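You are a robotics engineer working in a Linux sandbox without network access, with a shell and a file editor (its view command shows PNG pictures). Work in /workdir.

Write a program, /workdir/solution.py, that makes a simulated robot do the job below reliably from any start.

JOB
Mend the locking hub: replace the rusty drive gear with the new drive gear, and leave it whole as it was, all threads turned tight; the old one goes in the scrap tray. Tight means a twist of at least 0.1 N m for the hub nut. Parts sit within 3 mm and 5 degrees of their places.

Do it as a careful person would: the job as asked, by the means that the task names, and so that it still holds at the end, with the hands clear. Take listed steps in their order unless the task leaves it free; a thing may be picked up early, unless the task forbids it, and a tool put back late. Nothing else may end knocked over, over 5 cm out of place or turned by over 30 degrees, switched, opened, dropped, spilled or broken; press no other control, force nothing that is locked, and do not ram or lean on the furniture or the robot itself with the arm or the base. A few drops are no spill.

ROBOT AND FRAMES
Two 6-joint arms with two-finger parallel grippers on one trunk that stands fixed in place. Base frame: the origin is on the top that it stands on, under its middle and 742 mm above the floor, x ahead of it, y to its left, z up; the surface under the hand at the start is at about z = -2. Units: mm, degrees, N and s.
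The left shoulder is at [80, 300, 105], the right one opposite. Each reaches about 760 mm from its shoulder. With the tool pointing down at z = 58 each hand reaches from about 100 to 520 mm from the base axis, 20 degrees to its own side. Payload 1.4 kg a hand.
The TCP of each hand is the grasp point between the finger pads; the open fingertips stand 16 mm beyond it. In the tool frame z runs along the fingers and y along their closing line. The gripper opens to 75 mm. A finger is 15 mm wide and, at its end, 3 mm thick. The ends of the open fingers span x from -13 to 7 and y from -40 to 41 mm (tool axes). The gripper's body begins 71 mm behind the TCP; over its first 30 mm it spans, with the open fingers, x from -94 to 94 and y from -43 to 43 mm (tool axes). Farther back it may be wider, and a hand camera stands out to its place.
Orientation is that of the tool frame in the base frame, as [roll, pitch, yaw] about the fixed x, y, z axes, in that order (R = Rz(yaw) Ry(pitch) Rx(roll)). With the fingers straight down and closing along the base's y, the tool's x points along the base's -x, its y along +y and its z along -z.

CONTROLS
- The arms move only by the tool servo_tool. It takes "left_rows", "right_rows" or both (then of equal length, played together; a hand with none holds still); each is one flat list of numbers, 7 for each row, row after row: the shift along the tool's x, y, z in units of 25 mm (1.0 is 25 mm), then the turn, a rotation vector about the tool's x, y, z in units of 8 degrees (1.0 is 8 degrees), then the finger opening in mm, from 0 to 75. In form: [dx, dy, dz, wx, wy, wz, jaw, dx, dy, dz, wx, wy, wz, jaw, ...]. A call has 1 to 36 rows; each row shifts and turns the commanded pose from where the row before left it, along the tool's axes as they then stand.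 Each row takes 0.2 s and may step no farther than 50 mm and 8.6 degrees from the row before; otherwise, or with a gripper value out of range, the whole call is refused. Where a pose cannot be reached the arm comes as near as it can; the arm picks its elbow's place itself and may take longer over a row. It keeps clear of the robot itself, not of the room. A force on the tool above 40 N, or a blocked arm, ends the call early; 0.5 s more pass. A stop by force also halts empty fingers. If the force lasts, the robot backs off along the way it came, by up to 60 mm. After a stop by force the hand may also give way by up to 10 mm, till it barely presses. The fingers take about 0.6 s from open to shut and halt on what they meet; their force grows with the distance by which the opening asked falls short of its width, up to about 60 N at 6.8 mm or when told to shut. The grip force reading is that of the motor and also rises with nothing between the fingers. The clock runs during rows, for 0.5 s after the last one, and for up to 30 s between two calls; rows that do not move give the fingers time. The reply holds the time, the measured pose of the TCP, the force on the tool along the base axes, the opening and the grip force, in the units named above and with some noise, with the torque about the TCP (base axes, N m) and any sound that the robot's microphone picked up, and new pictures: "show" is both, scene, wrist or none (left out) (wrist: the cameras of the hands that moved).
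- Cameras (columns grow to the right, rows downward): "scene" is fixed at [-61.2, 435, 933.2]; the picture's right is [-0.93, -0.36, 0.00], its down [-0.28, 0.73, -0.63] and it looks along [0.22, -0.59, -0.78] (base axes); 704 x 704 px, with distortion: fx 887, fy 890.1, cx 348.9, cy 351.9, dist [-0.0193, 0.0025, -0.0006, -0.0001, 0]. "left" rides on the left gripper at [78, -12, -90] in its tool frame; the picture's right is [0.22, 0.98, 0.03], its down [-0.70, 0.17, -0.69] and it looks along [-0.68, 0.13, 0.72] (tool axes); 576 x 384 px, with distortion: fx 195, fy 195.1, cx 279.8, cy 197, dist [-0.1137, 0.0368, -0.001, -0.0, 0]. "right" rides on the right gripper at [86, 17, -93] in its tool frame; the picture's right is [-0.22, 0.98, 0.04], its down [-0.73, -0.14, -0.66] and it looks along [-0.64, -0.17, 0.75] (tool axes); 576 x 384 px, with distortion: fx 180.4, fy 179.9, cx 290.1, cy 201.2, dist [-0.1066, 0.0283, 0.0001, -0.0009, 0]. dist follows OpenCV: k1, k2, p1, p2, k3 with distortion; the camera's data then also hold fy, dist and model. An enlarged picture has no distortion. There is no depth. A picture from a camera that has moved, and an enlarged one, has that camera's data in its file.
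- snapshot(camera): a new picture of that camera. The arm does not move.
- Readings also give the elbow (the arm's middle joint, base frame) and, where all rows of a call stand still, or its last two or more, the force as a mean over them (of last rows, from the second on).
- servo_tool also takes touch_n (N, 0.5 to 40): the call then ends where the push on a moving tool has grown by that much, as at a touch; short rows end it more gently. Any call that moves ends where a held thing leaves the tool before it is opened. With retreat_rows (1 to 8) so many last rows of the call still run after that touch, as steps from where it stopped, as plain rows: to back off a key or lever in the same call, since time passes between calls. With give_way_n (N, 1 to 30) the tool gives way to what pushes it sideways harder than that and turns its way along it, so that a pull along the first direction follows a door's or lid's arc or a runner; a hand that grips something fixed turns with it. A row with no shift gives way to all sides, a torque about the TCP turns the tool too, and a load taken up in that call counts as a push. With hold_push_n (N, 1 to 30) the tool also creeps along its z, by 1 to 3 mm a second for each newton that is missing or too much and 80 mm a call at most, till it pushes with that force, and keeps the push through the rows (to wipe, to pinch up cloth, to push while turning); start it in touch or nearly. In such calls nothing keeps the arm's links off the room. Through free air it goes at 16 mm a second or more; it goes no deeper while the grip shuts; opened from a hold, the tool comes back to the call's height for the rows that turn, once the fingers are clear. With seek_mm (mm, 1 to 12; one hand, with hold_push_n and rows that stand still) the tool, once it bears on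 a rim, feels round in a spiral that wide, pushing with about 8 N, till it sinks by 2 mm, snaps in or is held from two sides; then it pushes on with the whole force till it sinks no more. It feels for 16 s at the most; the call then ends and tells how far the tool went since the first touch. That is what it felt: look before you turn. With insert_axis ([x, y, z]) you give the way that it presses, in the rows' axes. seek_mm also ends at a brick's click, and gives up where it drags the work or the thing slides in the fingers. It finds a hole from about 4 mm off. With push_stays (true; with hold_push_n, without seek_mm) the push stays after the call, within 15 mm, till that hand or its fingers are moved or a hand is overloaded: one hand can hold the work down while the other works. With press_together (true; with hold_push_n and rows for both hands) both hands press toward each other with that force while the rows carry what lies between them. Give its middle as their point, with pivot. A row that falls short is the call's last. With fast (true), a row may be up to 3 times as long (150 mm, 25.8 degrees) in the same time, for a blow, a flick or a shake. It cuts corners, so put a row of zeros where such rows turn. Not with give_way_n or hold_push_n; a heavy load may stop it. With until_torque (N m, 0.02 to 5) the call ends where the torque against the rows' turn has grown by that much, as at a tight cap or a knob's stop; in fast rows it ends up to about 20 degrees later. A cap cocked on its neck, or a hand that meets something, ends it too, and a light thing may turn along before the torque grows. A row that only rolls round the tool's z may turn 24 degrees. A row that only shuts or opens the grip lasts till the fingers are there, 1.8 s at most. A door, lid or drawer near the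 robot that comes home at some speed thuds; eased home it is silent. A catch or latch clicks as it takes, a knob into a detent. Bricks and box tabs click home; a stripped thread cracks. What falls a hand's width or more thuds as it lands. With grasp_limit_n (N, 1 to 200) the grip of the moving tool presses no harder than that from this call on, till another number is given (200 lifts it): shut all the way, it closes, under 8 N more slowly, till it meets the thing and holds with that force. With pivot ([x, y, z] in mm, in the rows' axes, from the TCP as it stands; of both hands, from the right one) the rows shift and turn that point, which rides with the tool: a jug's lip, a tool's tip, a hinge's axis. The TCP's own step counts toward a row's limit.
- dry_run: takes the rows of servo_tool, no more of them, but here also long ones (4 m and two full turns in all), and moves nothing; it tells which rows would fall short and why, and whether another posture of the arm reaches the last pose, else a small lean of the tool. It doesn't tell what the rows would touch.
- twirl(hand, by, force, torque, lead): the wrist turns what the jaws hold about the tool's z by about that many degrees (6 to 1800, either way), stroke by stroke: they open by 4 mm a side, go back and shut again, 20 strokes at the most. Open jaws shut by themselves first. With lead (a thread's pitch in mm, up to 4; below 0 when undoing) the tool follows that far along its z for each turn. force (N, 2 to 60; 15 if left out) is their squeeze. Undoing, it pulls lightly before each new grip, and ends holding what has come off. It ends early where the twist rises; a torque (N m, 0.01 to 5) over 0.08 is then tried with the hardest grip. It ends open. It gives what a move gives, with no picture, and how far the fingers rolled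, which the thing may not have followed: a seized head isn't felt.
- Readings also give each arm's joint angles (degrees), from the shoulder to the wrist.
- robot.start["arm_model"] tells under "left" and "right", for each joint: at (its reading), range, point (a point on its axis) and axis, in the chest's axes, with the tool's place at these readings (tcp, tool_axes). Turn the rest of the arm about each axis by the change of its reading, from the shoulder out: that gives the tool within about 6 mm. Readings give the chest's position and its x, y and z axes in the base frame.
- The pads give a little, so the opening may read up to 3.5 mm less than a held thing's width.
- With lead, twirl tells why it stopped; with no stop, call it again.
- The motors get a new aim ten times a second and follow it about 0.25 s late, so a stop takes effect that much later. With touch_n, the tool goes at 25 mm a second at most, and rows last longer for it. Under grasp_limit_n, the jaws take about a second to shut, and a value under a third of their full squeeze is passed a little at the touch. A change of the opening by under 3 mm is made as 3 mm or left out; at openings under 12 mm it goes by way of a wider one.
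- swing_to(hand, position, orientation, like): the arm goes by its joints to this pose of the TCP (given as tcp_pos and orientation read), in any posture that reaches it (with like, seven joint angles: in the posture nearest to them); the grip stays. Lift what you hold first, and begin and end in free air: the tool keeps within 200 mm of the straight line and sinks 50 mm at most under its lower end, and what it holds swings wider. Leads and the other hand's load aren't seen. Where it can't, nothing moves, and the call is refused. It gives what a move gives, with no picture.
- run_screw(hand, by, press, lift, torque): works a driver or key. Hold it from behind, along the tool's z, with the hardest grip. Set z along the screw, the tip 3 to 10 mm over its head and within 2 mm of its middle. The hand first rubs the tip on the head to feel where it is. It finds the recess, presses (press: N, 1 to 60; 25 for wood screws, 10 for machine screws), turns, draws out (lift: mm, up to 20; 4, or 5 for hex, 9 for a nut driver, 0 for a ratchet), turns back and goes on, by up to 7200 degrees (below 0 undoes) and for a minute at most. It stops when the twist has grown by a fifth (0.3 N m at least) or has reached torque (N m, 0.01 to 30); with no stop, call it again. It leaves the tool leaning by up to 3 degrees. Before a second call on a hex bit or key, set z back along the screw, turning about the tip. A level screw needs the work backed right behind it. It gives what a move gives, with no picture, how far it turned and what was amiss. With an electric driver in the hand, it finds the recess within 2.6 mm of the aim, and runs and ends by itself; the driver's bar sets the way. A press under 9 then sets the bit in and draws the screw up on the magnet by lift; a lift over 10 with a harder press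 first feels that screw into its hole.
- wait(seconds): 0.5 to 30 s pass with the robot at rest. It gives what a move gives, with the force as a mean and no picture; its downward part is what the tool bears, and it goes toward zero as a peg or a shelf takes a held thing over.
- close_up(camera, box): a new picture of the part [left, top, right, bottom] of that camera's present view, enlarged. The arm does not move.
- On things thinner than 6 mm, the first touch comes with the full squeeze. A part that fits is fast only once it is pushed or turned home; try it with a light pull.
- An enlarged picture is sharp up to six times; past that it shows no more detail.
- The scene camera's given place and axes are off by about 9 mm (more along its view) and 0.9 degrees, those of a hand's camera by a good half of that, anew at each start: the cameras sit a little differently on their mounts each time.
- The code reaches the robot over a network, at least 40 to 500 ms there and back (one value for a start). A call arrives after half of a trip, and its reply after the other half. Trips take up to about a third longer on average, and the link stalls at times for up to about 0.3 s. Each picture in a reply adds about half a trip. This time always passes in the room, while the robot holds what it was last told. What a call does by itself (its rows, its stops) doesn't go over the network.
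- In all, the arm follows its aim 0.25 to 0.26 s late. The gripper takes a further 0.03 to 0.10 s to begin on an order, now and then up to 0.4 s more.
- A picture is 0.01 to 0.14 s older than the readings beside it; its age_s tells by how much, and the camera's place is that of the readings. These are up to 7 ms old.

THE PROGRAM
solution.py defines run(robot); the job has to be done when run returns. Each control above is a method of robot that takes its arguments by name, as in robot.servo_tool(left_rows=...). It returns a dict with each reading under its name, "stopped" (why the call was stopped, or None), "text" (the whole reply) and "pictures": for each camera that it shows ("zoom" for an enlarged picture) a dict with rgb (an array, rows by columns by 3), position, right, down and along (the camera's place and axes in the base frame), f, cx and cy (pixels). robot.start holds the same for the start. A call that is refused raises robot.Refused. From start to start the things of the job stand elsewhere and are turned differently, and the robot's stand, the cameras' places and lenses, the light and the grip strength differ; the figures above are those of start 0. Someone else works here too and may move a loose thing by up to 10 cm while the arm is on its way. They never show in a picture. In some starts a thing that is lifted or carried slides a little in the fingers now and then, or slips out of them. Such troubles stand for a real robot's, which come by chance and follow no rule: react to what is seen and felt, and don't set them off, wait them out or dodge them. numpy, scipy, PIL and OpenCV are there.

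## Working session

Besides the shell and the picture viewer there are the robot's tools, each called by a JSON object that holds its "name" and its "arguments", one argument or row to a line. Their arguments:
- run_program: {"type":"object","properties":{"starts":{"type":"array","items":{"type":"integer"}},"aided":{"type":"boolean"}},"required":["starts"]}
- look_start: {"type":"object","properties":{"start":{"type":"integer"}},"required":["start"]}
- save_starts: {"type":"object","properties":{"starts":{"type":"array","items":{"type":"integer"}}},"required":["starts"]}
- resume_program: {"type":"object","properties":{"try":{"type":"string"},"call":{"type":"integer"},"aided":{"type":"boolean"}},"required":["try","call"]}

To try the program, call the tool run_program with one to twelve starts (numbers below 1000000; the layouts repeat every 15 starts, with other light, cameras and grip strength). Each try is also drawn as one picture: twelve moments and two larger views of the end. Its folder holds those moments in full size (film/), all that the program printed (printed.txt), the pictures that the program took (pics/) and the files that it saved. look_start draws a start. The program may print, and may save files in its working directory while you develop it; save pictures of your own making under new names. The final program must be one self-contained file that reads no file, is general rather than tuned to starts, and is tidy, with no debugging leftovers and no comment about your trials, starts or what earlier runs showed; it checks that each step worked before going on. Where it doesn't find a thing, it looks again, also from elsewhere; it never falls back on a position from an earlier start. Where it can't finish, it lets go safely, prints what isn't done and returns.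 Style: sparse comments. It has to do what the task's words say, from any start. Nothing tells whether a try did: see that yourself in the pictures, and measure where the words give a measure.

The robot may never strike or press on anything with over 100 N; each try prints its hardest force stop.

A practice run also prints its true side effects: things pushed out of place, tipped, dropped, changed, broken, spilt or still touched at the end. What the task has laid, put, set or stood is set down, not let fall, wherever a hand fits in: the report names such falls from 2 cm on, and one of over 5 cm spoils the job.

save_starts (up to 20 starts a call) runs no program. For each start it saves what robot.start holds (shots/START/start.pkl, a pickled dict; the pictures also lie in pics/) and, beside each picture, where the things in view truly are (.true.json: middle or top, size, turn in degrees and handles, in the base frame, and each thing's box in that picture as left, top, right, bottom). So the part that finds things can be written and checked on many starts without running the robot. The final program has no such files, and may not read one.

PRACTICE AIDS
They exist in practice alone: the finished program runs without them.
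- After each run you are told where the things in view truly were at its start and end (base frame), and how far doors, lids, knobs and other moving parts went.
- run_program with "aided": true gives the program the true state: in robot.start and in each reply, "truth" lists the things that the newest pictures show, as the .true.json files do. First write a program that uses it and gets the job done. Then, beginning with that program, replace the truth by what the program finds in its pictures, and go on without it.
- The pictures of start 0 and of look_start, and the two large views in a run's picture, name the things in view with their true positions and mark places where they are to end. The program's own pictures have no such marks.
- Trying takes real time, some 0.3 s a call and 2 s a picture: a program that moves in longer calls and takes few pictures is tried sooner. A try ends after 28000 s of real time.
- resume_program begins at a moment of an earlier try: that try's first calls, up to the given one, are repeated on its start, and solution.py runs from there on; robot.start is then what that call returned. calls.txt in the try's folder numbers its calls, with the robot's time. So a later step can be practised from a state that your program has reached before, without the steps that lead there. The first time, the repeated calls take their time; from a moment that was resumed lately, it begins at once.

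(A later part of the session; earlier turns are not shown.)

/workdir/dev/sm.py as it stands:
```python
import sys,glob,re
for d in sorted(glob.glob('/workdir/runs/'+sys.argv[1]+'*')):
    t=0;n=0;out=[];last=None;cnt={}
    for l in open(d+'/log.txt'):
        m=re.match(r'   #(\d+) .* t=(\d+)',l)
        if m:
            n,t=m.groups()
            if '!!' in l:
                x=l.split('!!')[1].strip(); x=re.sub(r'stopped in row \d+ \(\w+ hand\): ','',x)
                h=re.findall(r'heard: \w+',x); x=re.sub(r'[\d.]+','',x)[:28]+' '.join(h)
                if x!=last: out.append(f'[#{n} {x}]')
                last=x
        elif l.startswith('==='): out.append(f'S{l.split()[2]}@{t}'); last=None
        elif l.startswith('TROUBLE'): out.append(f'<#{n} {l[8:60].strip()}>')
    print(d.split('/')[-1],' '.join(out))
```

```bash
cd /workdir/dev; cat src/a_vision.py; cat dv.py sk.py
```

```text
"""Mends the locking hub: swaps the rusty drive gear for the new one and closes the hub again.

The arms read their own pose only roughly, so all fine work is steered by edge models of the
hub, its parts and the fingers, which are fitted to enlarged pictures of the hand cameras.
Lengths are in mm and angles in degrees; poses are 4x4 matrices.
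"""
from collections import namedtuple
from itertools import chain

import cv2
import numpy as np
from numpy.linalg import inv, norm
from scipy.optimize import least_squares
from scipy.spatial.transform import Rotation

RNG = np.random.default_rng(0)


# ---------------------------------------------------------------- geometry

def frame(p=(0, 0, 0), w=(0, 0, 0)):
    T = np.eye(4)
    T[:3, :3] = cv2.Rodrigues(np.radians(np.asarray(w, float)))[0]
    T[:3, 3] = p
    return T


def step(x):
    return frame(x[:3], x[3:6])


def gap(A, B):
    """Shift and turn that lead from pose A to pose B, in A's axes."""
    D = inv(A) @ B
    return np.r_[D[:3, 3], Rotation.from_matrix(D[:3, :3]).as_rotvec(degrees=True)]


def apply(T, P):
    return np.asarray(P, float) @ T[:3, :3].T + T[:3, 3]


def carried(poses, balls):
    """Balls (x, y, z, r) as they ride with each of a stack of poses."""
    middles = balls[:, :3] @ poses[:, :3, :3].swapaxes(1, 2) + poses[:, None, :3, 3]
    return np.concatenate([middles, 0 * middles[..., :1] + balls[:, 3:]], -1)


def raised(T, dz):
    return frame((0, 0, dz)) @ T


def unit(v):
    return v / (norm(v, axis=-1, keepdims=True) + 1e-12)


def spin(angle):
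    return frame(w=(0, 0, angle))


def polar(r, angle):
    return r * np.array([np.cos(np.radians(angle)), np.sin(np.radians(angle))])


def bearing(v):
    return np.degrees(np.arctan2(v[1], v[0]))


def wrap(angle, period=360):
    return (angle + period / 2) % period - period / 2


def tilt(T):
    return np.degrees(np.arccos(np.clip(T[2, 2], -1, 1)))


# ---------------------------------------------------------------- pictures

ANY, BLUE, RED, GOLD, YELLOW, DARK, BRIGHT = range(7)


def tones(rgb):
    r, g, b = np.moveaxis(rgb, -1, 0)
    light = np.log(r + g + b + 40) / 3
    warm = .6 * g + .4 * r
    return np.stack([light, (.7 * b + .3 * g - r) / (b + r + 20), (r - g) / (r + g + 20),
                     (warm - b) / (warm + b + 20), (g - b) / (g + b + 120), -light, light], -1)


class View:
    def __init__(self, pic):
        self.rgb = np.ascontiguousarray(pic["rgb"])
        self.img = cv2.GaussianBlur(self.rgb.astype(np.float32), (0, 0), 0.7)
        self.size = np.array(self.rgb.shape[1::-1])
        self.f = np.array([pic["f"], pic.get("fy", pic["f"])])
        self.c = np.array([pic["cx"], pic["cy"]])
        self.dist = np.array(pic.get("dist", np.zeros(5)), float)
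        self.told = frame(pic["position"])
        axes = np.array([pic["right"], pic["down"], pic["along"]]).T
        self.told[:3, :3] = Rotation.from_matrix(axes).as_matrix()
        self.pose = self.told
        self.open, self.known_slopes = np.ones(self.rgb.shape[:2], np.uint8), {}

    def project(self, P):
        z = np.maximum(P[..., 2], 1e-3)
        x, y = P[..., 0] / z, P[..., 1] / z
        k1, k2, p1, p2 = self.dist[:4]
        r2 = np.minimum(x * x + y * y, 9)
        g = 1 + k1 * r2 + k2 * r2 * r2 + 2 * p1 * np.clip(y, -3, 3) + 2 * p2 * np.clip(x, -3, 3)
        return np.stack([x * g + p2 * r2, y * g + p1 * r2], -1) * self.f + self.c

    def pixels(self, points):
        return self.project(apply(inv(self.pose), points))

    def ground(self, uv, z):
        """Where the rays through these pixels meet the level z."""
        want = (np.asarray(uv, float) - self.c) / self.f
        P = np.concatenate([want, np.ones(want.shape[:-1] + (1,))], -1)
        for _ in range(12):
            r2 = (P[..., :2] ** 2).sum(-1, keepdims=True)
            slope = np.maximum(1 + 3 * self.dist[0] * r2 + 5 * self.dist[1] * r2 * r2, .8)
            P[..., :2] += (want - (self.project(P) - self.c) / self.f) / slope
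        rays, eye = P @ self.pose[:3, :3].T, self.pose[:3, 3]
        return eye + rays * (z - eye[2]) / np.minimum(rays[..., 2:], -1e-3)

    def box(self, P):
        """The part of the picture that holds these points (camera frame), or None."""
        uv = self.project(P[P[:, 2] > 10])
        if not len(uv):
            return None
        low, high = np.clip([uv.min(0) - 6, uv.max(0) + 6], 0, self.size)
        return [int(x) for x in (*low, *high)] if min(high - low) >= 16 else None

    def sample(self, uv, img=None):
        m = np.clip(uv, -1e4, 1e4).astype(np.float32)
        return cv2.remap(self.img if img is None else img, m[..., 0], m[..., 1],
                         cv2.INTER_LINEAR, borderMode=cv2.BORDER_REPLICATE)

    def shows(self, uv):
        inside = ((uv > 3) & (uv < self.size - 4)).all(-1)
        at = np.clip(uv, 0, self.size - 1).round().astype(int)
        return inside & (self.open[at[..., 1], at[..., 0]] > 0)

    def cover(self, P, margin=4):
        """Marks the hull of these points (camera frame) as hiding what lies behind it."""
        hull = cv2.convexHull(np.clip(self.project(P), -8000, 8000).astype(np.int32))
        cv2.fillConvexPoly(self.open, hull, 0)
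        cv2.polylines(self.open, [hull], True, 0, 2 * margin)

    def normals(self, T, E):
        P = apply(T, E[:, :3])
        uv = self.project(P)
        t = unit(self.project(P + .05 * E[:, 3:6] @ T[:3, :3].T) - uv)
        return uv, np.c_[t[:, 1], -t[:, 0]]

    def edges(self, uv, n, tone, reach):
        """For each half pixel of each search line: the nearest edge's offset and its worth."""
        o = np.arange(-reach - 2.5, reach + 2.6, .5)
        line = uv[:, None] + o[None, :, None] * n[:, None]
        t = np.c_[-n[:, 1], n[:, 0]][:, None]
        c = sum(self.sample(line + k * t) for k in (-1.3, 0, 1.3)) / 3
        g = norm(c[:, 6:-2] - c[:, 2:-6], axis=2)
        before, here, after = g[:, :-2], g[:, 1:-1], g[:, 2:]
        contrast = here / np.sqrt(c[:, 5:-5].mean(2) + 30)
        worth = contrast ** 2 / (contrast ** 2 + 1.5)
        hue = np.take_along_axis(tones(c), tone[:, None, None], 2)[..., 0]
        agrees = np.clip((hue[:, 10:] - hue[:, :-10]) / .1, 0, 1)
        worth *= np.where(tone[:, None] == ANY, 1, agrees) * ((here >= before) & (here > after))
        worth *= self.shows(line[:, 5:-5]) & (worth > .2)
        place = o[5:-5] + np.clip(.25 * (before - after) / np.minimum(before - 2 * here + after, -1e-6), -.5, .5)
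        k = np.arange(worth.shape[1])
        low = np.maximum.accumulate(np.where(worth > 0, k, -9999), 1)
        high = np.minimum.accumulate(np.where(worth > 0, k, 9999)[:, ::-1], 1)[:, ::-1]
        near = np.clip(np.where(k - low < high - k, low, high), 0, k[-1])
        return np.take_along_axis(place, near, 1), np.take_along_axis(worth, near, 1)

    def slopes(self, shrink):
        """For each tone, the way in which it grows, in a picture that is smaller by that factor."""
        if shrink in self.known_slopes:
            return self.known_slopes[shrink]
        small = lambda img: cv2.resize(img, None, fx=1 / shrink, fy=1 / shrink, interpolation=cv2.INTER_AREA)
        slopes = np.stack(np.gradient(tones(cv2.GaussianBlur(small(self.img), (0, 0), 1)), axis=(1, 0)), -1)
        slopes *= small(self.open)[..., None, None] / np.hypot(norm(slopes, axis=-1, keepdims=True), .025)
        slopes[[0, -1]] = slopes[:, [0, -1]] = 0
        return self.known_slopes.setdefault(shrink, slopes)

    def bare(self, points):
        """Which pixels show bare table: the large, even patches of the commonest colour at these points."""
        logs = np.log(cv2.GaussianBlur(self.img, (0, 0), 1.2) + 6)
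        hue, light = logs @ [[1, .5], [-1, .5], [0, -1]], logs.mean(2)
        uv = self.pixels(points[norm(points - self.pose[:3, 3], axis=1) < 3 * self.pose[2, 3]])
        u, v = uv[self.shows(uv)].astype(int).T
        if len(u) < 20:
            return 0 * self.open
        hues, lights = (x[v, u][::len(u) // 600 + 1] for x in (hue, light))
        alike = norm(hues[:, None] - hues, axis=2) < .045
        table = alike[np.argmax(alike @ (np.exp(lights) * np.clip(hues[:, 1], .02, .2)))]
        off = norm((hue - np.median(hues[table], 0)) / (.06, .085), axis=2)
        mask = ((off < 1) & (np.hypot(*np.gradient(light)) < .06)).astype(np.uint8)
        holes = cv2.connectedComponents(1 - mask)[1]
        mask[np.bincount(holes.ravel())[holes] < 40] = 1
        mask = cv2.morphologyEx(mask * self.open, cv2.MORPH_OPEN, np.ones((5, 5)))
        patch = cv2.connectedComponents(mask)[1]
        area, offs, sums = (np.bincount(patch.ravel(), x.ravel()) for x in (mask, off, light))
        sure = (area > 800) & (np.bincount(patch[v, u], minlength=len(area)) > 10)
        return mask * (sure & (offs < .65 * area) & (sums > (np.median(lights[table]) - .35) * area))[patch]


Fit = namedtuple("Fit", "share pose")


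def best(fits):
    return max(fits, key=lambda fit: fit.share)


def search_lines(shots, T, spread):
    lines = []
    for view, model in shots:
        M = inv(view.pose) @ T
        E = model(inv(M)[:3, 3])
        uv, n = view.normals(M, E)
        seen = view.shows(uv)
        if seen.any():
            E, uv, n = E[seen], uv[seen], n[seen]
            J = np.stack([((view.project(apply(M @ step(d), E[:, :3])) - uv) * n).sum(1)
                          for d in 1e-3 * np.eye(6)], 1) * 1e3
            lines.append((view, E, uv, n, J))
    if sum(len(line[1]) for line in lines) < 12:
        return None
    J = np.vstack([line[4] for line in lines])
    reach = int(np.clip(3 * np.percentile(norm(J @ spread, axis=1), 90), 5, 70))
    found = [view.edges(uv, n, E[:, 7].astype(int), reach) for view, E, uv, n, _ in lines]
    place, worth = (np.vstack(x) for x in zip(*found))
    return J, place, worth, np.concatenate([line[1][:, 6] for line in lines]), reach


def align(shots, guess, doubt, tries=60):
    """Fits an object's pose to shots (view, edge model), and tells what share of its edges was found.

    doubt is how far the guess may be off along and about each of the object's axes. Many starting
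    poses each settle on the edges nearest to them, and the one that explains most edges wins.
    """
    doubt = np.asarray(doubt, float)
    T = guess
    for width, count in ((1, tries), (.4, tries // 2), (.15, tries // 3), (0, 1)):
        lines = search_lines(shots, T, np.diag(doubt * width))
        if lines is None:
            return Fit(0., guess)
        J, place, worth, weight, reach = lines
        rows, JJ = np.arange(len(J)), (J[:, :, None] * J[:, None]).reshape(len(J), 36)
        home = gap(T, guess)
        scale = width * np.linspace(0, 1.3, max(count, 1))[:, None]
        X = RNG.normal(size=(len(scale), 6)) * doubt * scale
        blur = np.maximum(1, width * np.median(norm(J * doubt, axis=1)) * RNG.uniform(.1, .8, scale.shape))
        for cooled in np.r_[np.linspace(0, 1, 8), 1, 1]:
            sigma = blur ** (1 - cooled) * .8 ** cooled
            at = X @ J.T
            k = np.clip(np.round(2 * (at + reach)).astype(int), 0, 4 * reach)
            target, value = place[rows, k], worth[rows, k] * weight
            w = value / (1 + ((target - at) / sigma) ** 2) ** 2 / sigma ** 2
            info = (w @ JJ).reshape(-1, 6, 6)
            X = np.linalg.solve(info + np.diag(doubt ** -2), ((w * target) @ J + home / doubt ** 2)[..., None])[..., 0]
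        support = (value * np.exp(-.5 * ((target - X @ J.T) / .8) ** 2)).sum(1)
        winner = np.argmax(support - .5 * (((X - home) / doubt) ** 2).sum(1))
        T = T @ step(X[winner])
    return Fit(support[winner] / max(weight.sum(), 50), T)


def scan(view, model, guesses, reach, pitch, count=5):
    """Slides each guess over a level grid; returns the best few placements."""
    to_camera = inv(view.pose)
    ticks = pitch * np.arange(-np.ceil(reach / pitch), np.ceil(reach / pitch) + 1)
    shifts = np.stack([*np.meshgrid(ticks, ticks), 0 * ticks + 0 * ticks[:, None]], -1).reshape(-1, 3)
    shrink = np.clip(.55 * pitch * view.f[0] / max(apply(to_camera, guesses[0][:3, 3])[2], 50), 1, 16)
    shrink = 2 ** (round(3 * np.log2(shrink)) / 3)
    slopes, found = view.slopes(shrink), []
    for guess in guesses:
        M = to_camera @ guess
        E = model(inv(M)[:3, 3])
        E = E[np.linspace(0, len(E) - 1, min(len(E), 150)).astype(int)]
        n, tone = view.normals(M, E)[1], E[:, 7].astype(int)
        uv = view.project(apply(M, E[:, :3]) + (shifts @ to_camera[:3, :3].T)[:, None])
        at = np.clip((uv + .5) / shrink, 0, np.array(slopes.shape[1::-1]) - 1).astype(int)
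        slope = slopes[at[..., 1], at[..., 0], tone]
        across, along = (slope * n).sum(-1), (slope * n[:, ::-1] * (1, -1)).sum(-1)
        score = (across * np.where(tone == ANY, across, abs(across)) - along ** 2 / 2) @ E[:, 6] / E[:, 6].sum()
        peaks = np.flatnonzero(score >= cv2.dilate(score.reshape(len(ticks), -1), np.ones((3, 3))).ravel())
        found += [Fit(score[i], frame(shifts[i]) @ guess) for i in peaks[np.argsort(-score[peaks])[:count]]]
    return sorted(found, key=lambda fit: -fit.share)[:count]


# ---------------------------------------------------------------- edge models
# An edge sample is a point, its tangent, a weight and the tone on its inner (left) side.

def stroke(points, n):
    """n samples on each leg of a polyline."""
    V = np.asarray(points, float)
    legs = np.diff(V, axis=0)
    P = V[:-1, None] + legs[:, None] * ((np.arange(n) + .5) / n)[:, None]
    return np.c_[P.reshape(-1, 3), np.repeat(unit(legs), n, 0)]


def ring(r, z, n, c=(0, 0)):
    a = (np.arange(n) + .5) * 2 * np.pi / n
    return np.c_[c[0] + r * np.cos(a), c[1] + r * np.sin(a), 0 * a + z, -np.sin(a), np.cos(a), 0 * a]


def polygon(r, z, sides, n, c=(0, 0), phase=0):
    """A regular polygon whose sides lie r from its middle."""
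    x, y = polar(r / np.cos(np.pi / sides), phase + (np.arange(sides + 1) - .5) * 360 / sides)
    return stroke(np.c_[c[0] + x, c[1] + y, 0 * x + z], n)


def oblong(a, b, z, n):
    return stroke([[a, -b, z], [a, b, z], [-a, b, z], [-a, -b, z], [a, -b, z]], n)


def star(flank, z, count, n):
    """A loop of equal teeth, from the points (distance out, half width) of one flank."""
    tooth = [(r, -w, z) for r, w in flank] + [(r, w, z) for r, w in flank[::-1]]
    V = np.vstack([apply(spin(i * 360 / count), tooth) for i in range(count)])
    return stroke(np.r_[V, V[:1]], n)


def outline(loop, profile, eye):
    """Level parts of the silhouette of a convex stack of loops, given from the bottom up as (r, z)."""
    E = [loop(r, z) for r, z in profile]
    out = np.c_[E[0][:, 4], -E[0][:, 3]]
    faces = [np.full(len(out), eye[2] < profile[0][1])]
    for i, e in enumerate(E):
        dr, dz = np.subtract(profile[i + 1], profile[i]) if i + 1 < len(E) else (-1, 0)
        d = eye - e[:, :3]
        faces.append((d[:, :2] * out).sum(1) * dz - d[:, 2] * dr > 0)
    return np.vstack([e[faces[i] != faces[i + 1]] for i, e in enumerate(E)])


def flanks(r, z0, z1, n, eye, c=(0, 0)):
    """The two upright silhouette lines of a cylinder."""
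    d = eye[:2] - c
    half = np.degrees(np.arccos(min(r / (norm(d) + 1e-9), 1)))
    a, b = c + polar(r, bearing(d) + half), c + polar(r, bearing(d) - half)
    return np.vstack([stroke([[*a, z0], [*a, z1]], n), stroke([[*b, z1], [*b, z0]], n)])


def mark(E, tone=ANY, weight=1.):
    return np.c_[E, np.full(len(E), weight), np.full(len(E), tone)]


def drum(r, z0, z1, tone):
    """A rough model: the silhouette of an upright cylinder."""
    return lambda eye: mark(np.r_[outline(lambda r, z: ring(r, z, 28), [(r, z0), (r, z1)], eye),
                                  flanks(r, z0, z1, 2, eye)], tone)


def unhidden(parts, eye, posts):
    """Drops the samples that lie behind upright cylinders (x, y, r, z0, z1)."""
    E = np.vstack(parts)
    d = eye - E[:, :3]
    dz = np.where(abs(d[:, 2]) < 1e-6, 1e-6, d[:, 2])
    keep = np.ones(len(E), bool)
    for x, y, r, z0, z1 in posts:
        ta, tb = (z0 - E[:, 2]) / dz, (z1 - E[:, 2]) / dz
        t0, t1 = np.maximum(np.minimum(ta, tb), 0), np.minimum(np.maximum(ta, tb), 1)
        q = E[:, :2] - (x, y)
        t = np.clip(-(q * d[:, :2]).sum(1) / ((d[:, :2] ** 2).sum(1) + 1e-9), t0, t1)
        keep &= (t1 <= t0) | (norm(q + t[:, None] * d[:, :2], axis=1) >= r)
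    return E[keep]


def scaled(model, s, **options):
    return lambda eye: model(eye / s, **options) * [s, s, s, 1, 1, 1, 1, 1]

import os,pickle,glob,json,sys,time
os.environ.setdefault('OMP_NUM_THREADS','1');os.environ.setdefault('OPENBLAS_NUM_THREADS','1')
for _f in sorted(glob.glob(os.path.dirname(os.path.abspath(__file__))+'/src/*.py')): exec(compile(open(_f).read(),_f,'exec'))
np.set_printoptions(precision=2,suppress=True,linewidth=170)
def pose_r(r,h):
    T=frame(r[h+'_tcp_pos']); T[:3,:3]=Rotation.from_euler('xyz',r[h+'_orientation'],degrees=True).as_matrix(); return T
def draw(v,uvs,k=1.5,crop=None,cols=((0,255,0),(255,0,255),(255,255,0)),gain=1,txt=None):
    im=cv2.resize(np.clip(v.rgb[...,::-1]*float(gain),0,255).astype(np.uint8),None,fx=k,fy=k,interpolation=cv2.INTER_CUBIC if k>=1 else cv2.INTER_AREA)
    for uv,col in zip(uvs,cols):
        for p in uv:
            if abs(p).max()<3000: cv2.circle(im,tuple(int(x) for x in np.round(((p+.5)*k-.5)*16)),16 if k>1 else 10,col,-1,cv2.LINE_AA,4)
    if crop is not None: im=np.ascontiguousarray(im[int(crop[1]*k):int(crop[3]*k),int(crop[0]*k):int(crop[2]*k)])
    if txt: cv2.putText(im,txt,(4,16),0,.5,(0,255,255),1,cv2.LINE_AA)
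    return im
def uv_of(shot,T):
    v,c,m=shot; M=inv(c)@T; uv=v.normals(M,m(inv(M)[:3,3]))[0]; return uv[v.shows(uv)]
def tile(ims,cols,out='t.png'):
    H=max(i.shape[0] for i in ims);W=max(i.shape[1] for i in ims); m=np.zeros((-(-len(ims)//cols)*H,cols*W,3),np.uint8)
    for k,i in enumerate(ims):
        r,c=divmod(k,cols); m[r*H:r*H+i.shape[0],c*W:c*W+i.shape[1]]=i
    cv2.imwrite('/workdir/dev/'+out,m)
def truth_hub(tr):
    nuts=np.array([t['centre'] for t in tr if t['name']=='hub nut']); cap=[t for t in tr if t['name']=='hub cap'][0]
    s=np.mean(np.array(cap['size'])/[84,77,68]); z=[t for t in tr if t['name']=='scrap tray'][0]['foot_top_z'][0]
    return frame([*nuts.mean(0)[:2],z],[0,0,cap['yaw']+90]),s
def bundle(groups,G,names,prior=.5,rounds=5,sig=(2,1.5,1,.7,.6),verbose=True):
    """groups: list of dict(shots=[(view,cam,modelfn(G,eye))],T,guess,doubt). Shape derivative by nearest-sample matching."""
    from scipy.spatial import cKDTree
    for it in range(rounds):
        sg=sig[min(it,len(sig)-1)]; data=[]
        for g in groups:
            Js=[];Jg=[];off=[];val=[]
            for v,c,m in g['shots']:
                M=inv(c)@g['T']; eye=inv(M)[:3,3]; E0=m(G,eye); uv,n=v.normals(M,E0); ok=v.shows(uv)
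                if ok.sum()<2: continue
                E=E0[ok];uv=uv[ok];n=n[ok]
                pl,wo=v.edges(uv,n,E[:,7].astype(int),10); off.append(pl[:,20]); val.append(wo[:,20]*E[:,6])
                Js.append(np.stack([((v.project(apply(M@step(d),E[:,:3]))-uv)*n).sum(1) for d in 1e-3*np.eye(6)],1)*1e3)
                cols=[]
                for k in names:
                    E1=m({**G,k:G[k]+1e-4},eye)
                    P=E1[ok,:3] if len(E1)==len(E0) else E1[cKDTree(E1[:,:3]).query(E[:,:3])[1],:3]
                    dd=((v.project(apply(M,P))-uv)*n).sum(1)*1e4; cols.append(np.where(abs(dd)<100,dd,0))
                Jg.append(np.stack(cols,1))
            data.append([np.concatenate(a) for a in(Js,Jg,off,val)])
        y=np.zeros(len(names)); xs=[np.zeros(6) for g in groups]
        for inner in range(25):
            A=np.eye(len(names))/prior**2; b=np.zeros(len(names)); keep=[]
            for g,(J,Jg,off,val),x in zip(groups,data,xs):
                w=val/(1+((off-J@x-Jg@y)/sg)**2)**2/sg**2; D=np.array(g['doubt'],float)**-2
                Pm=inv(J.T*w@J+np.diag(D)); C=Jg.T*w@J; r=J.T*w@off+D*gap(g['T'],g['guess'])
                A+=Jg.T*w@Jg-C@Pm@C.T; b+=Jg.T*w@off-C@Pm@r; keep.append((Pm,C,r))
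            y=np.linalg.solve(A,b); xs=[Pm@(r-C.T@y) for Pm,C,r in keep]
        for k,d in zip(names,y): G[k]=float(G[k]+d)
        sh=[]
        for g,x,(J,Jg,off,val) in zip(groups,xs,data):
            g['T']=g['T']@step(x); sh.append(np.mean(np.exp(-.5*((off-J@x-Jg@y)/.8)**2)*(val>0)))
        if verbose: print('round',it,'share',np.round(np.mean(sh),3),'max step',np.round(abs(y).max(),2))
    print({k:round(G[k],2) for k in names}); return np.sqrt(np.diag(inv(A)))
def kept(run,tag=None):
    out=[]
    for i,f in enumerate(sorted(glob.glob(f'/workdir/runs/{run}/keep/*.pkl'))):
        k=pickle.load(open(f,'rb')); k['i']=i
        if tag and not k['tag'].startswith(tag): continue
        k['rgb']=cv2.imdecode(k['jpg'],1); C=k['camera']
        v=View(dict(rgb=k['rgb'],f=k['f'][0],fy=k['f'][1],cx=k['c'][0],cy=k['c'][1],dist=k['dist'],position=C[:3,3],right=C[:3,0],down=C[:3,1],along=C[:3,2])); v.open=cv2.imdecode(k['open'],0); k['v']=v; out.append(k)
    return out
def uv_of(shot,T):
    v,m=shot[0],shot[-1]; M=inv(v.pose if len(shot)==2 else shot[1])@T; uv=v.normals(M,m(inv(M)[:3,3]))[0]; return uv[v.shows(uv)]
def state(run,i):
    class U(pickle.Unpickler):
        def persistent_load(s,n): return globals().get(n)
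    return U(open(f'/workdir/runs/{run}/state{i}.pkl','rb')).load()[1]
log=keep=lambda *a,**k:None
from dv import *
K=kept(sys.argv[1]); sel=sys.argv[4] if len(sys.argv)>4 else ''
K=[K[i] for i in eval(sel)] if sel[:1] in('[','(') or sel.startswith('range') else [k for k in K if k['tag'].startswith(tuple(sel.split(',')))]
sc=float(sys.argv[3]); ims=[]
for d in K:
    im=d['rgb'][...,::-1]; k=sc*384/im.shape[0]; im=cv2.resize(im,None,fx=k,fy=k,interpolation=cv2.INTER_AREA if k<1 else cv2.INTER_CUBIC); cv2.putText(im,f"{d['i']} #{d['call']} {d['tag']}",(4,16),0,.5,(0,255,255),1,cv2.LINE_AA); ims.append(im)
tile(ims,int(sys.argv[2]))
```

```bash
cd /workdir/dev; python3 sm.py 027 | cut -c1-900; ls /workdir/runs/027_start1; tail -5 /workdir/runs/027_start1/log.txt | cut -c1-250; cat /workdir/runs/027_start1/printed.txt | tail -5; free -m; cat /sys/fs/cgroup/memory.events /sys/fs/cgroup/memory.peak 2>/dev/null; df -h /workdir | tail -1; du -sh /workdir/runs
```

```text
027_start0 S0@0 S1@128 S2@128 S3@288 S4@450 S5@638 S6@686 S7@722 S8@772 <#425 the new gear doesn't go home 9 ['install']> <#456 the new gear doesn't go home 9 ['install']> <#487 the new gear doesn't go home 9 ['install']>
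027_start1 S0@0
027_start10 S0@0 S1@117 S2@117 S3@426 S4@621 S5@747 S6@790 S7@833 S8@872 S9@926 S10@977 S11@1046 [#951 the torque grew by the amoun] S12@1408 [#1118 the torque grew by the amoun] S13@1649 [#1259 the torque grew by the amoun] S14@1874 S15@1879
027_start2 S0@0 S1@124 S2@166 S3@292 S4@437 S5@593 S6@644 [#304 the held thing left the tool] <#304 the spring slipped out of the fingers 24 ['remove',> S7@721 S8@764 <#396 the new gear doesn't go home 9 ['install']> S9@890 S10@946 S11@1029 [#624 the torque grew by the amoun] S12@1276 [#745 the torque grew by the amoun] S13@1507 [#783 the held thing left the tool] <#783 the nut slipped out of the fingers 24 ['fasten', 'in> [#890 the torque grew by the amoun] S14@1782 S15@1788
027_start3 S0@0 S1@120 S2@197 S3@318 S4@591 S5@746 S6@785 S7@820 S8@859 <#564 the new gear doesn't go home 9 ['install']> <#594 the new gear doesn't go home 9 ['install']> S9@974 S10@1020 S11@1088 [#844 the torque grew by the amoun] S12@1318 [#1152 the torque grew by the amoun] S13@1699 [#1283 the torque grew by the amoun] S14@2179 S15@2186
027_start6 S0@0 S1@127 S2@127 S3@435 S4@832 <#636 the nut found no level ground 15 ['remove', 'park',> <#646 the nut found no level ground 15 ['remove', 'park',> <#657 the nut found no level ground 15 ['remove', 'park',>
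027_start7 S0@0 S1@165 S2@226 S3@407 S4@573 S5@719 S6@759 S7@812 S8@857 <#429 the new gear doesn't go home 9 ['install']> <#462 the new gear doesn't go home 9 ['install']> S9@1018 S10@1076 S11@1156 [#719 the torque grew by the amoun] S12@1479 [#906 the torque grew by the amoun] S13@1776 [#1067 the torque grew by the amoun] S14@2082 S15@2092
027_start9 S0@0 S1@122 S2@122 <#446 a nut doesn't come off 12 ['remove', 'unscrew']> S3@817 <#527 there is no room to turn a nut 18 ['remove', 'unscre> <#529 there is no room to turn a nut 18 ['remove', 'unscre> <#531 there is no room to turn a nut 18 ['remove', 'unscre>
calls.txt
film
film.png
keep
log.txt
pics
printed.txt
solution.py
state0.pkl
refit [152.58  51.97   0.2 ] 171.81 101.4 6.36
   #60 se r 19  t=121 p=234.0,-384.1,201.0 o=-178.9,11.3,155.2 F=1.6,-0.6,0.0 T=0.03,-0.02,0.02 j=20.0 g=0.0
behold scene 0.79 0.75 [20.55  8.85  2.7   0.43 -0.12  0.27]
tray [257.78 435.13  -0.81] 14.53 [183.13 143.98]
inspect new gear scene 0.43 [-1.54  0.68 -1.89 -0.5  -1.11 -9.53]
               total        used        free      shared  buff/cache   available
Mem:            3984         351        3426          13         437        3633
Swap:              0           0           0
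/dev/vda        252G  5.5G   76G   7% /
4.0G	/workdir/runs
```

```bash
cd /workdir/runs; awk '/=== step 11/,/=== step 12/' 027_start2/log.txt | cut -c1-215 | tail -42
```

```text
   #619 se l 1 grasp_=200 t=1218 p=240.5,128.6,123.3 o=-178.4,2.6,15.5 F=-1.3,-1.3,0.2 T=0.02,-0.02,-0.01 j=23.1 g=0.4
   #620 se l 20 fast=True t=1223 p=243.2,119.4,125.0 o=177.2,-1.1,-104.4 F=1.3,0.0,0.6 T=0.01,0.03,-0.03 j=23.1 g=0.1
inspect nut left 0.66 [ 1.15  1.   -0.21 -0.02 -0.12  0.25]
   #622 se l 2  t=1225 p=242.1,120.9,125.2 o=177.2,-1.1,-104.1 F=1.0,-1.2,1.4 T=-0.04,0.01,-0.03 j=23.1 g=0.1
   #623 se l 1 grasp_=15 t=1227 p=241.4,121.3,125.1 o=177.1,-1.1,-104.2 F=1.0,0.2,1.0 T=0.06,0.03,-0.02 j=12.9 g=15.9
stroke 103.89 4 70.93 -169.32 12.9 ('T', [237.0, 117.0, 110.0], -18.0, 0)
   #624 se l 36 fast=False until_=0.12 t=1234 p=236.2,122.0,126.8 o=-178.5,-3.2,144.9 F=0.0,-0.5,0.5 T=0.04,0.05,0.04 j=12.9 g=15.9 !! stopped in row 29 (left hand): the torque grew by the amount asked; the commande
   #625 se l 1 grasp_=200 t=1235 p=236.4,122.0,126.7 o=-178.6,-3.2,145.0 F=-0.4,1.0,-0.3 T=0.0,-0.02,0.0 j=22.9 g=0.2
   #626 se l 6 fast=True t=1237 p=241.1,120.5,124.9 o=178.7,-2.9,-154.8 F=1.2,-1.0,1.3 T=-0.01,-0.02,-0.02 j=22.9 g=0.1
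inspect nut left 0.57 [-0.72 -0.92 -0.01 -0.1   0.07  1.33]
   #628 se l 2  t=1239 p=240.4,120.8,125.5 o=178.8,-2.9,-153.4 F=0.0,-1.3,-0.2 T=0.04,0.0,-0.03 j=22.9 g=0.1
   #629 se l 1 grasp_=200 t=1241 p=240.5,120.5,125.5 o=178.8,-2.9,-153.3 F=0.5,0.5,0.3 T=0.01,-0.01,-0.01 j=12.4 g=55.3
stroke 103.5 4 21.38 -167.95 12.4 ('T', [237.0, 117.0, 109.0], -128.0, 0)
   #630 se l 1  t=1242 p=240.5,120.4,125.5 o=178.9,-2.9,-153.4 F=-0.6,-0.5,0.3 T=0.07,0.01,-0.01 j=12.4 g=55.0
   #631 se l 2  t=1243 p=240.0,120.0,125.5 o=178.8,-3.1,-154.5 F=-0.9,-0.6,0.0 T=-0.04,0.02,0.11 j=12.4 g=55.2
   #632 se l 2  t=1244 p=239.7,119.8,125.5 o=178.8,-3.2,-155.5 F=-1.7,-0.1,-0.2 T=0.09,0.03,0.13 j=12.4 g=55.1
   #633 se l 2  t=1246 p=239.5,119.7,125.5 o=179.0,-3.3,-156.8 F=-0.4,0.8,-1.0 T=-0.01,-0.02,0.19 j=12.4 g=55.1
   #634 se l 2  t=1247 p=239.4,119.6,125.7 o=179.1,-3.4,-158.1 F=-0.7,-0.2,0.1 T=-0.04,0.12,0.18 j=12.4 g=55.2
   #635 se l 2  t=1248 p=239.3,119.7,125.7 o=179.1,-3.2,-159.1 F=0.0,0.7,-0.1 T=0.21,0.08,0.16 j=12.4 g=55.3
   #636 se l 2  t=1250 p=239.3,119.6,125.7 o=178.9,-3.5,-160.3 F=-2.0,-0.4,-0.4 T=0.03,-0.02,0.16 j=12.4 g=54.5
   #637 se l 2  t=1251 p=239.3,119.6,125.8 o=179.0,-3.5,-161.4 F=-1.2,0.9,-0.7 T=0.03,0.05,0.17 j=12.4 g=54.6
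   #638 se l 2  t=1252 p=239.2,119.6,125.8 o=179.0,-3.5,-162.6 F=0.4,1.1,1.1 T=-0.01,0.11,0.15 j=12.4 g=54.6
   #639 se l 2  t=1254 p=239.1,119.5,125.8 o=179.1,-3.5,-163.7 F=-1.7,0.0,-0.4 T=0.18,-0.09,0.27 j=12.4 g=54.9
   #640 se l 2  t=1255 p=239.1,119.6,125.8 o=179.1,-3.5,-164.6 F=-2.1,-0.1,-0.4 T=-0.04,-0.04,0.23 j=12.4 g=54.5
   #641 se l 2  t=1256 p=239.1,119.6,125.8 o=179.2,-3.5,-165.5 F=-1.2,0.0,-0.4 T=0.1,-0.1,0.2 j=12.4 g=54.7
   #642 se l 2  t=1258 p=239.0,119.6,125.8 o=179.3,-3.5,-166.3 F=-1.1,0.1,0.4 T=0.12,0.0,0.22 j=12.4 g=54.8
   #643 se l 2  t=1259 p=238.9,119.6,125.8 o=179.3,-3.4,-167.2 F=-1.3,-0.8,1.2 T=0.14,-0.05,0.23 j=12.4 g=55.1
   #644 se l 2  t=1260 p=238.9,119.6,125.8 o=179.4,-3.4,-168.0 F=-1.3,0.0,0.2 T=0.04,-0.02,0.21 j=12.4 g=54.8
   #645 se l 2  t=1261 p=238.7,119.7,125.8 o=179.6,-3.4,-168.9 F=-0.8,0.9,0.9 T=0.15,-0.06,0.27 j=12.4 g=55.0
   #646 se l 2  t=1263 p=238.7,119.6,125.8 o=179.7,-3.4,-169.7 F=-1.6,-0.4,0.7 T=0.14,-0.03,0.22 j=12.4 g=54.8
   #647 se l 2  t=1264 p=238.7,119.6,125.9 o=179.7,-3.4,-170.7 F=-0.5,-1.3,-0.3 T=0.18,-0.05,0.27 j=12.4 g=54.3
   #648 se l 2  t=1265 p=238.7,119.6,125.9 o=179.8,-3.4,-171.1 F=-0.3,0.4,-0.7 T=0.21,-0.06,0.2 j=12.4 g=54.6
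   #649 se l 2  t=1267 p=238.6,119.7,125.9 o=179.8,-3.3,-172.1 F=-2.1,-0.7,-0.4 T=0.21,-0.09,0.29 j=12.4 g=54.9
   #650 se l 2  t=1268 p=238.7,119.6,125.9 o=179.5,-3.7,-172.9 F=-1.0,0.4,-0.5 T=0.08,0.01,0.27 j=12.4 g=54.7
   #651 se l 2  t=1269 p=238.8,119.6,125.9 o=179.6,-3.7,-173.4 F=-0.7,-0.6,0.7 T=0.18,-0.07,0.25 j=12.4 g=54.8
   #652 se l 2  t=1271 p=238.7,119.7,125.9 o=179.5,-3.6,-174.2 F=-0.4,0.7,0.3 T=-0.04,-0.01,0.26 j=12.4 g=54.7
   #653 se l 2  t=1272 p=238.6,119.7,125.9 o=179.6,-3.7,-174.9 F=-0.9,0.6,0.4 T=0.04,-0.08,0.31 j=12.4 g=55.0
cinched 0.31 103.5 ('T', [237.0, 117.0, 109.0], -147.0, 0)
   #654 se l 1  t=1273 p=238.5,119.6,125.9 o=179.5,-3.7,-174.6 F=0.8,0.5,0.9 T=-0.1,0.05,0.11 j=12.4 g=54.9
   #655 se l 1 grasp_=200 t=1274 p=238.6,119.6,125.9 o=179.5,-3.7,-174.5 F=0.0,-0.1,0.0 T=0.01,0.02,-0.02 j=23.6 g=0.0
   #656 se l 4  t=1276 p=238.6,120.2,146.9 o=179.5,-3.7,-174.5 F=-0.7,0.1,-1.6 T=0.01,0.01,-0.02 j=23.6 g=0.0
=== step 12 begins after call 656 cpu 83
```

```bash
dmesg 2>/dev/null | grep -i -E 'oom|killed' | tail -3 | cut -c1-250; cd /workdir/runs; awk '/=== step 4/,0' 027_start6/log.txt | cut -c1-200 | grep -n -B22 -A8 'j=0\.[0-9] ' | head -44
```

```text
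69-   #602 se l 1 grasp_=200 t=953 p=123.5,118.5,133.5 o=179.0,-1.8,-125.6 F=-1.2,0.3,-1.2 T=0.02,-0.03,-0.05 j=22.9 g=0.2
70-   #603 se l 20 fast=True t=958 p=122.7,113.6,132.6 o=177.9,1.7,-5.4 F=0.4,-0.6,0.3 T=-0.05,0.02,0.0 j=22.9 g=0.1
71-inspect nut left 0.61 [ 0.05 -0.28 -0.25 -0.14  0.15  0.01]
72-   #605 se l 2  t=960 p=122.2,117.1,131.4 o=178.1,1.6,-5.4 F=1.0,-1.1,0.3 T=-0.01,-0.01,-0.02 j=22.9 g=0.0
73-   #606 se l 1 grasp_=40 t=962 p=122.0,117.0,130.9 o=178.1,1.3,-5.5 F=0.6,-0.8,0.6 T=0.03,0.08,0.0 j=12.0 g=33.0
74-stroke 107.86 5 -184.06 55.93 12.0 ('T', [127.0, 123.0, 113.0], 26.0, 0)
75-   #607 se l 25 fast=True t=967 p=123.2,117.6,134.0 o=178.5,-1.9,-125.7 F=-0.9,-1.3,-4.5 T=-0.05,0.0,-0.01 j=12.0 g=33.0
76-   #608 se l 1 grasp_=200 t=968 p=123.6,116.8,136.6 o=179.1,-2.1,-125.6 F=0.3,0.4,-0.2 T=0.01,0.03,-0.02 j=22.9 g=0.1
77-   #609 se l 20 fast=True t=973 p=122.0,111.6,138.6 o=176.8,1.6,-5.7 F=-0.6,-0.9,2.3 T=0.03,-0.02,0.02 j=22.9 g=0.1
78-inspect nut left 0.65 [  0.54  -1.01  -0.11  -0.11   0.11 -20.44]
79-   #611 se l 7  t=976 p=127.8,114.6,137.1 o=178.6,1.3,34.3 F=-0.6,-0.2,0.5 T=0.06,-0.01,0.0 j=23.1 g=0.1
80-   #612 se l 2  t=977 p=123.9,113.2,133.2 o=178.9,2.5,34.5 F=0.5,0.2,1.1 T=-0.01,-0.02,-0.01 j=22.9 g=0.1
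81-   #613 se l 2  t=978 p=122.6,115.9,130.7 o=179.7,2.2,34.2 F=-0.4,-0.5,0.3 T=0.0,-0.03,0.0 j=22.9 g=0.1
82-   #614 se l 1 grasp_=40 t=980 p=122.3,116.8,130.7 o=179.9,2.3,34.3 F=1.3,1.1,-0.1 T=-0.06,0.0,0.0 j=12.0 g=32.9
83-stroke 108.58 5 -144.52 55.93 12.0 ('T', [127.0, 123.0, 114.0], -115.0, 0)
84-   #615 se l 22 fast=True t=985 p=123.4,118.3,134.0 o=178.5,-1.9,-125.8 F=-0.4,-0.8,-3.5 T=-0.04,-0.05,0.01 j=12.2 g=32.8
85-   #616 se l 1 grasp_=200 t=986 p=124.1,117.4,138.1 o=179.7,-2.4,-125.7 F=0.9,0.1,-0.4 T=0.01,-0.01,-0.01 j=23.1 g=0.1
86-   #617 se l 20 fast=True t=991 p=121.3,112.0,139.2 o=176.6,1.6,-5.6 F=-1.7,-0.3,4.1 T=0.05,-0.01,0.04 j=22.9 g=0.0
87-inspect nut left 0.69 [ 0.64 -0.94 -0.05  0.01  0.06 21.38]
88-   #619 se l 5  t=993 p=127.4,113.1,138.4 o=177.4,0.9,16.0 F=0.0,0.0,4.5 T=0.1,0.03,-0.03 j=22.9 g=0.1
89-   #620 se l 2  t=994 p=126.3,113.0,138.1 o=177.4,1.0,15.8 F=1.0,-0.1,7.1 T=0.12,0.05,-0.01 j=22.9 g=0.0
90-   #621 se l 2  t=995 p=126.0,113.1,138.1 o=177.4,1.0,16.0 F=0.6,0.6,7.3 T=0.11,0.07,-0.06 j=22.9 g=0.1
91:   #622 se l 1 grasp_=40 t=997 p=124.9,119.2,137.7 o=178.9,0.8,16.4 F=1.3,0.1,10.4 T=0.03,0.03,-0.01 j=0.0 g=41.9
92-stroke 109.23 4 -162.69 55.93 0.0 ('T', [127.0, 123.0, 114.0], 49.0, 0)
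93:   #623 se l 23 fast=True t=1002 p=125.8,114.7,141.6 o=-179.8,-2.8,-125.4 F=0.4,0.0,0.1 T=0.02,0.01,0.02 j=0.0 g=41.5
94:   #624 se l 3  t=1004 p=125.5,114.5,146.9 o=-179.5,-2.9,-125.5 F=0.0,0.6,-0.7 T=-0.04,-0.06,-0.02 j=0.0 g=41.6
95:   #625 se l 2  t=1005 p=124.9,117.8,147.2 o=-179.9,-2.4,-125.4 F=-0.5,0.0,-0.6 T=-0.01,0.01,-0.03 j=0.0 g=41.8
96-inspect nut left 0.16 [-5.26  2.4  -0.52 -0.48  0.39  4.69]
97-inspect nut left 0.81 [ -1.24   1.74 -12.62   0.15  -1.18  23.74]
98:   #628 se l 25  t=1012 p=306.7,367.8,77.3 o=-178.3,-0.3,-164.4 F=0.3,0.6,-0.7 T=0.02,0.03,-0.02 j=0.0 g=41.6
99-park nut [296. 372.] 0
100:   #630 se l 5  t=1014 p=306.1,370.5,43.5 o=-178.0,-0.2,-164.2 F=0.4,-0.4,0.9 T=0.02,0.04,0.02 j=0.0 g=41.0
101:   #631 se l 3  t=1016 p=306.2,371.5,40.6 o=-178.0,-0.2,-164.2 F=0.1,-1.0,0.7 T=0.02,0.0,0.02 j=0.0 g=41.4
102:   #632 se l 3  t=1017 p=306.8,371.5,35.8 o=-178.0,-0.1,-164.2 F=-0.4,0.0,1.3 T=0.02,0.0,-0.02 j=0.0 g=41.2
103:   #633 se l 3  t=1018 p=306.1,371.9,31.8 o=-178.0,-0.2,-164.2 F=0.3,0.2,0.4 T=0.04,0.01,-0.01 j=0.0 g=41.2
104:   #634 se l 3  t=1020 p=306.6,372.2,26.3 o=-178.0,-0.1,-164.2 F=-0.1,-0.9,1.3 T=0.01,0.02,0.0 j=0.0 g=41.1
105:   #635 se l 3  t=1021 p=305.7,371.9,22.2 o=-178.0,-0.1,-164.2 F=-0.6,-0.1,1.4 T=0.03,0.05,0.01 j=0.0 g=41.3
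106-lowered -11.49
107:   #636 se l 2  t=1022 p=305.5,370.0,22.5 o=-178.1,-0.3,-164.4 F=-1.4,-0.2,-1.0 T=0.01,-0.01,-0.04 j=0.0 g=41.7
108-TROUBLE the nut found no level ground 15 ['remove', 'park', 'set_down']
109:   #637 se l 19  t=1027 p=305.8,368.8,161.0 o=-178.1,0.0,-164.0 F=-1.0,-0.3,-0.8 T=0.0,-0.04,0.02 j=0.0 g=41.8
110:   #638 se l 16  t=1031 p=261.5,60.8,78.4 o=-177.6,0.0,129.3 F=-0.9,-0.1,-0.2 T=0.02,0.02,0.0 j=0.0 g=41.4
111-park nut [260.  72.] 3
112:   #640 se l 5  t=1033 p=264.9,61.8,44.9 o=-177.6,0.1,129.8 F=0.0,-0.6,0.5 T=0.03,0.0,0.01 j=0.0 g=41.4
```

```bash
cd /workdir/runs; for s in 2 3 7 10; do echo == $s; awk '/=== step 11/,0' 027_start$s/log.txt | grep -E '^(stroke|cinched|seated)' | awk '{ if ($1=="stroke") printf "%s/%s/%d ", $2,$3,$4-$5; else if ($1=="cinched") printf "C%s\n",$2; else printf "\nS "}' | head -14 | cut -c1-260; done
```

```text
== 2

S 109.64/4/243 108.92/4/235 108.25/4/239 107.43/4/244 106.39/4/240 105.49/4/240 104.93/4/240 103.89/4/240 103.5/4/189 C0.31

S 110.07/4/247 109.41/4/240 108.54/4/240 107.69/4/240 106.95/5/240 105.9/6/240 105.18/7/240 104.42/4/68 104.14/4/60 103.55/4/29 C0.35

S 109.53/4/244 109.17/4/239 108.17/4/239 107.35/4/240 106.58/4/239 105.74/5/240 104.53/4/180 103.99/4/181 103.99/4/187 103.79/6/185 C0.33
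== 3

S 110.54/4/239 109.53/4/240 108.83/4/240 108.07/4/240 107.23/4/238 106.33/4/240 105.47/4/240 104.72/4/240 103.73/4/240 103.81/4/217 C0.31

S 111.06/4/112 110.45/4/60 110.55/4/60 110.03/4/60 110.15/4/60 109.76/4/60 109.7/4/61 109.17/4/60 109.3/4/60 109.29/4/60 108.64/4/60 108.44/4/60 108.3/4/60 107.96/4/60 107.89/4/64 107.8/4/60 107.35/4/60 107.26/4/60 107.09/4/60 106.92/4/60 106.55/4/60 106.44/4/

S 111.07/4/244 110.29/4/240 109.18/4/240 108.67/4/240 107.76/4/240 106.96/4/240 106.16/4/241 105.22/5/241 104.66/6/242 104.12/6/219 104.34/5/218 C0.33
104.08/5/210 104.27/6/210 C0.31
104.38/5/210 104.37/5/210 C0.32
104.05/5/210 104.26/5/210 C0.34
104.31/5/210 104.47/5/210 C0.34
104.51/6/206 104.34/6/207 C0.35
104.31/6/206 104.21/6/206 C0.31
104.18/6/206 104.22/6/206 C0.31
104.45/6/206 104.4/6/206 C0.33
== 7

S 111.83/4/239 110.99/4/239 110.02/4/239 109.53/4/240 108.53/4/240 107.95/4/240 107.08/4/240 106.49/4/239 105.44/4/240 104.65/4/244 103.7/4/240 103.2/4/237 C0.29
103.74/4/214 103.89/4/214 C0.31

S 112.45/4/239 111.76/4/236 110.92/4/240 110.33/4/239 109.12/4/239 108.29/4/239 107.7/4/240 106.79/4/239 105.99/4/236 105.07/4/141 104.79/5/224 103.42/4/143 103.24/5/189 C0.39

S 112.52/4/187 111.12/4/240 110.55/4/240 110.13/4/237 108.99/4/240 108.22/4/244 107.76/5/240 106.55/5/240 105.42/6/240 104.57/7/239 103.78/4/75 103.89/4/60 103.54/4/60 103.58/4/84 103.41/4/79 C0.35
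== 10

S 111.35/4/100 111.27/4/60 111.16/4/61 111.05/4/60 110.62/4/60 110.33/4/60 110.32/4/60 110.01/4/60 109.34/4/61 109.49/4/60 109.42/4/60 109.14/4/60 109.16/4/64 108.76/4/60 108.37/4/60 108.38/4/60 107.94/4/60 107.51/4/57 107.72/4/60 106.98/4/60 107.19/4/60 107.1

S 111.01/4/187 110.42/4/180 109.39/4/180 109.34/4/180 108.51/4/180 108.28/4/180 107.23/4/184 106.58/4/180 106.19/4/180 105.46/4/180 105.14/4/180 104.35/4/180 103.74/4/208 103.01/4/144 C0.32

S 111.47/4/247 110.68/4/240 109.79/4/240 109.06/4/240 107.96/4/228 107.63/5/184 107.03/5/192 105.98/5/240 105.17/7/228 104.65/4/96 104.57/4/120 104.04/7/205 C0.31
```

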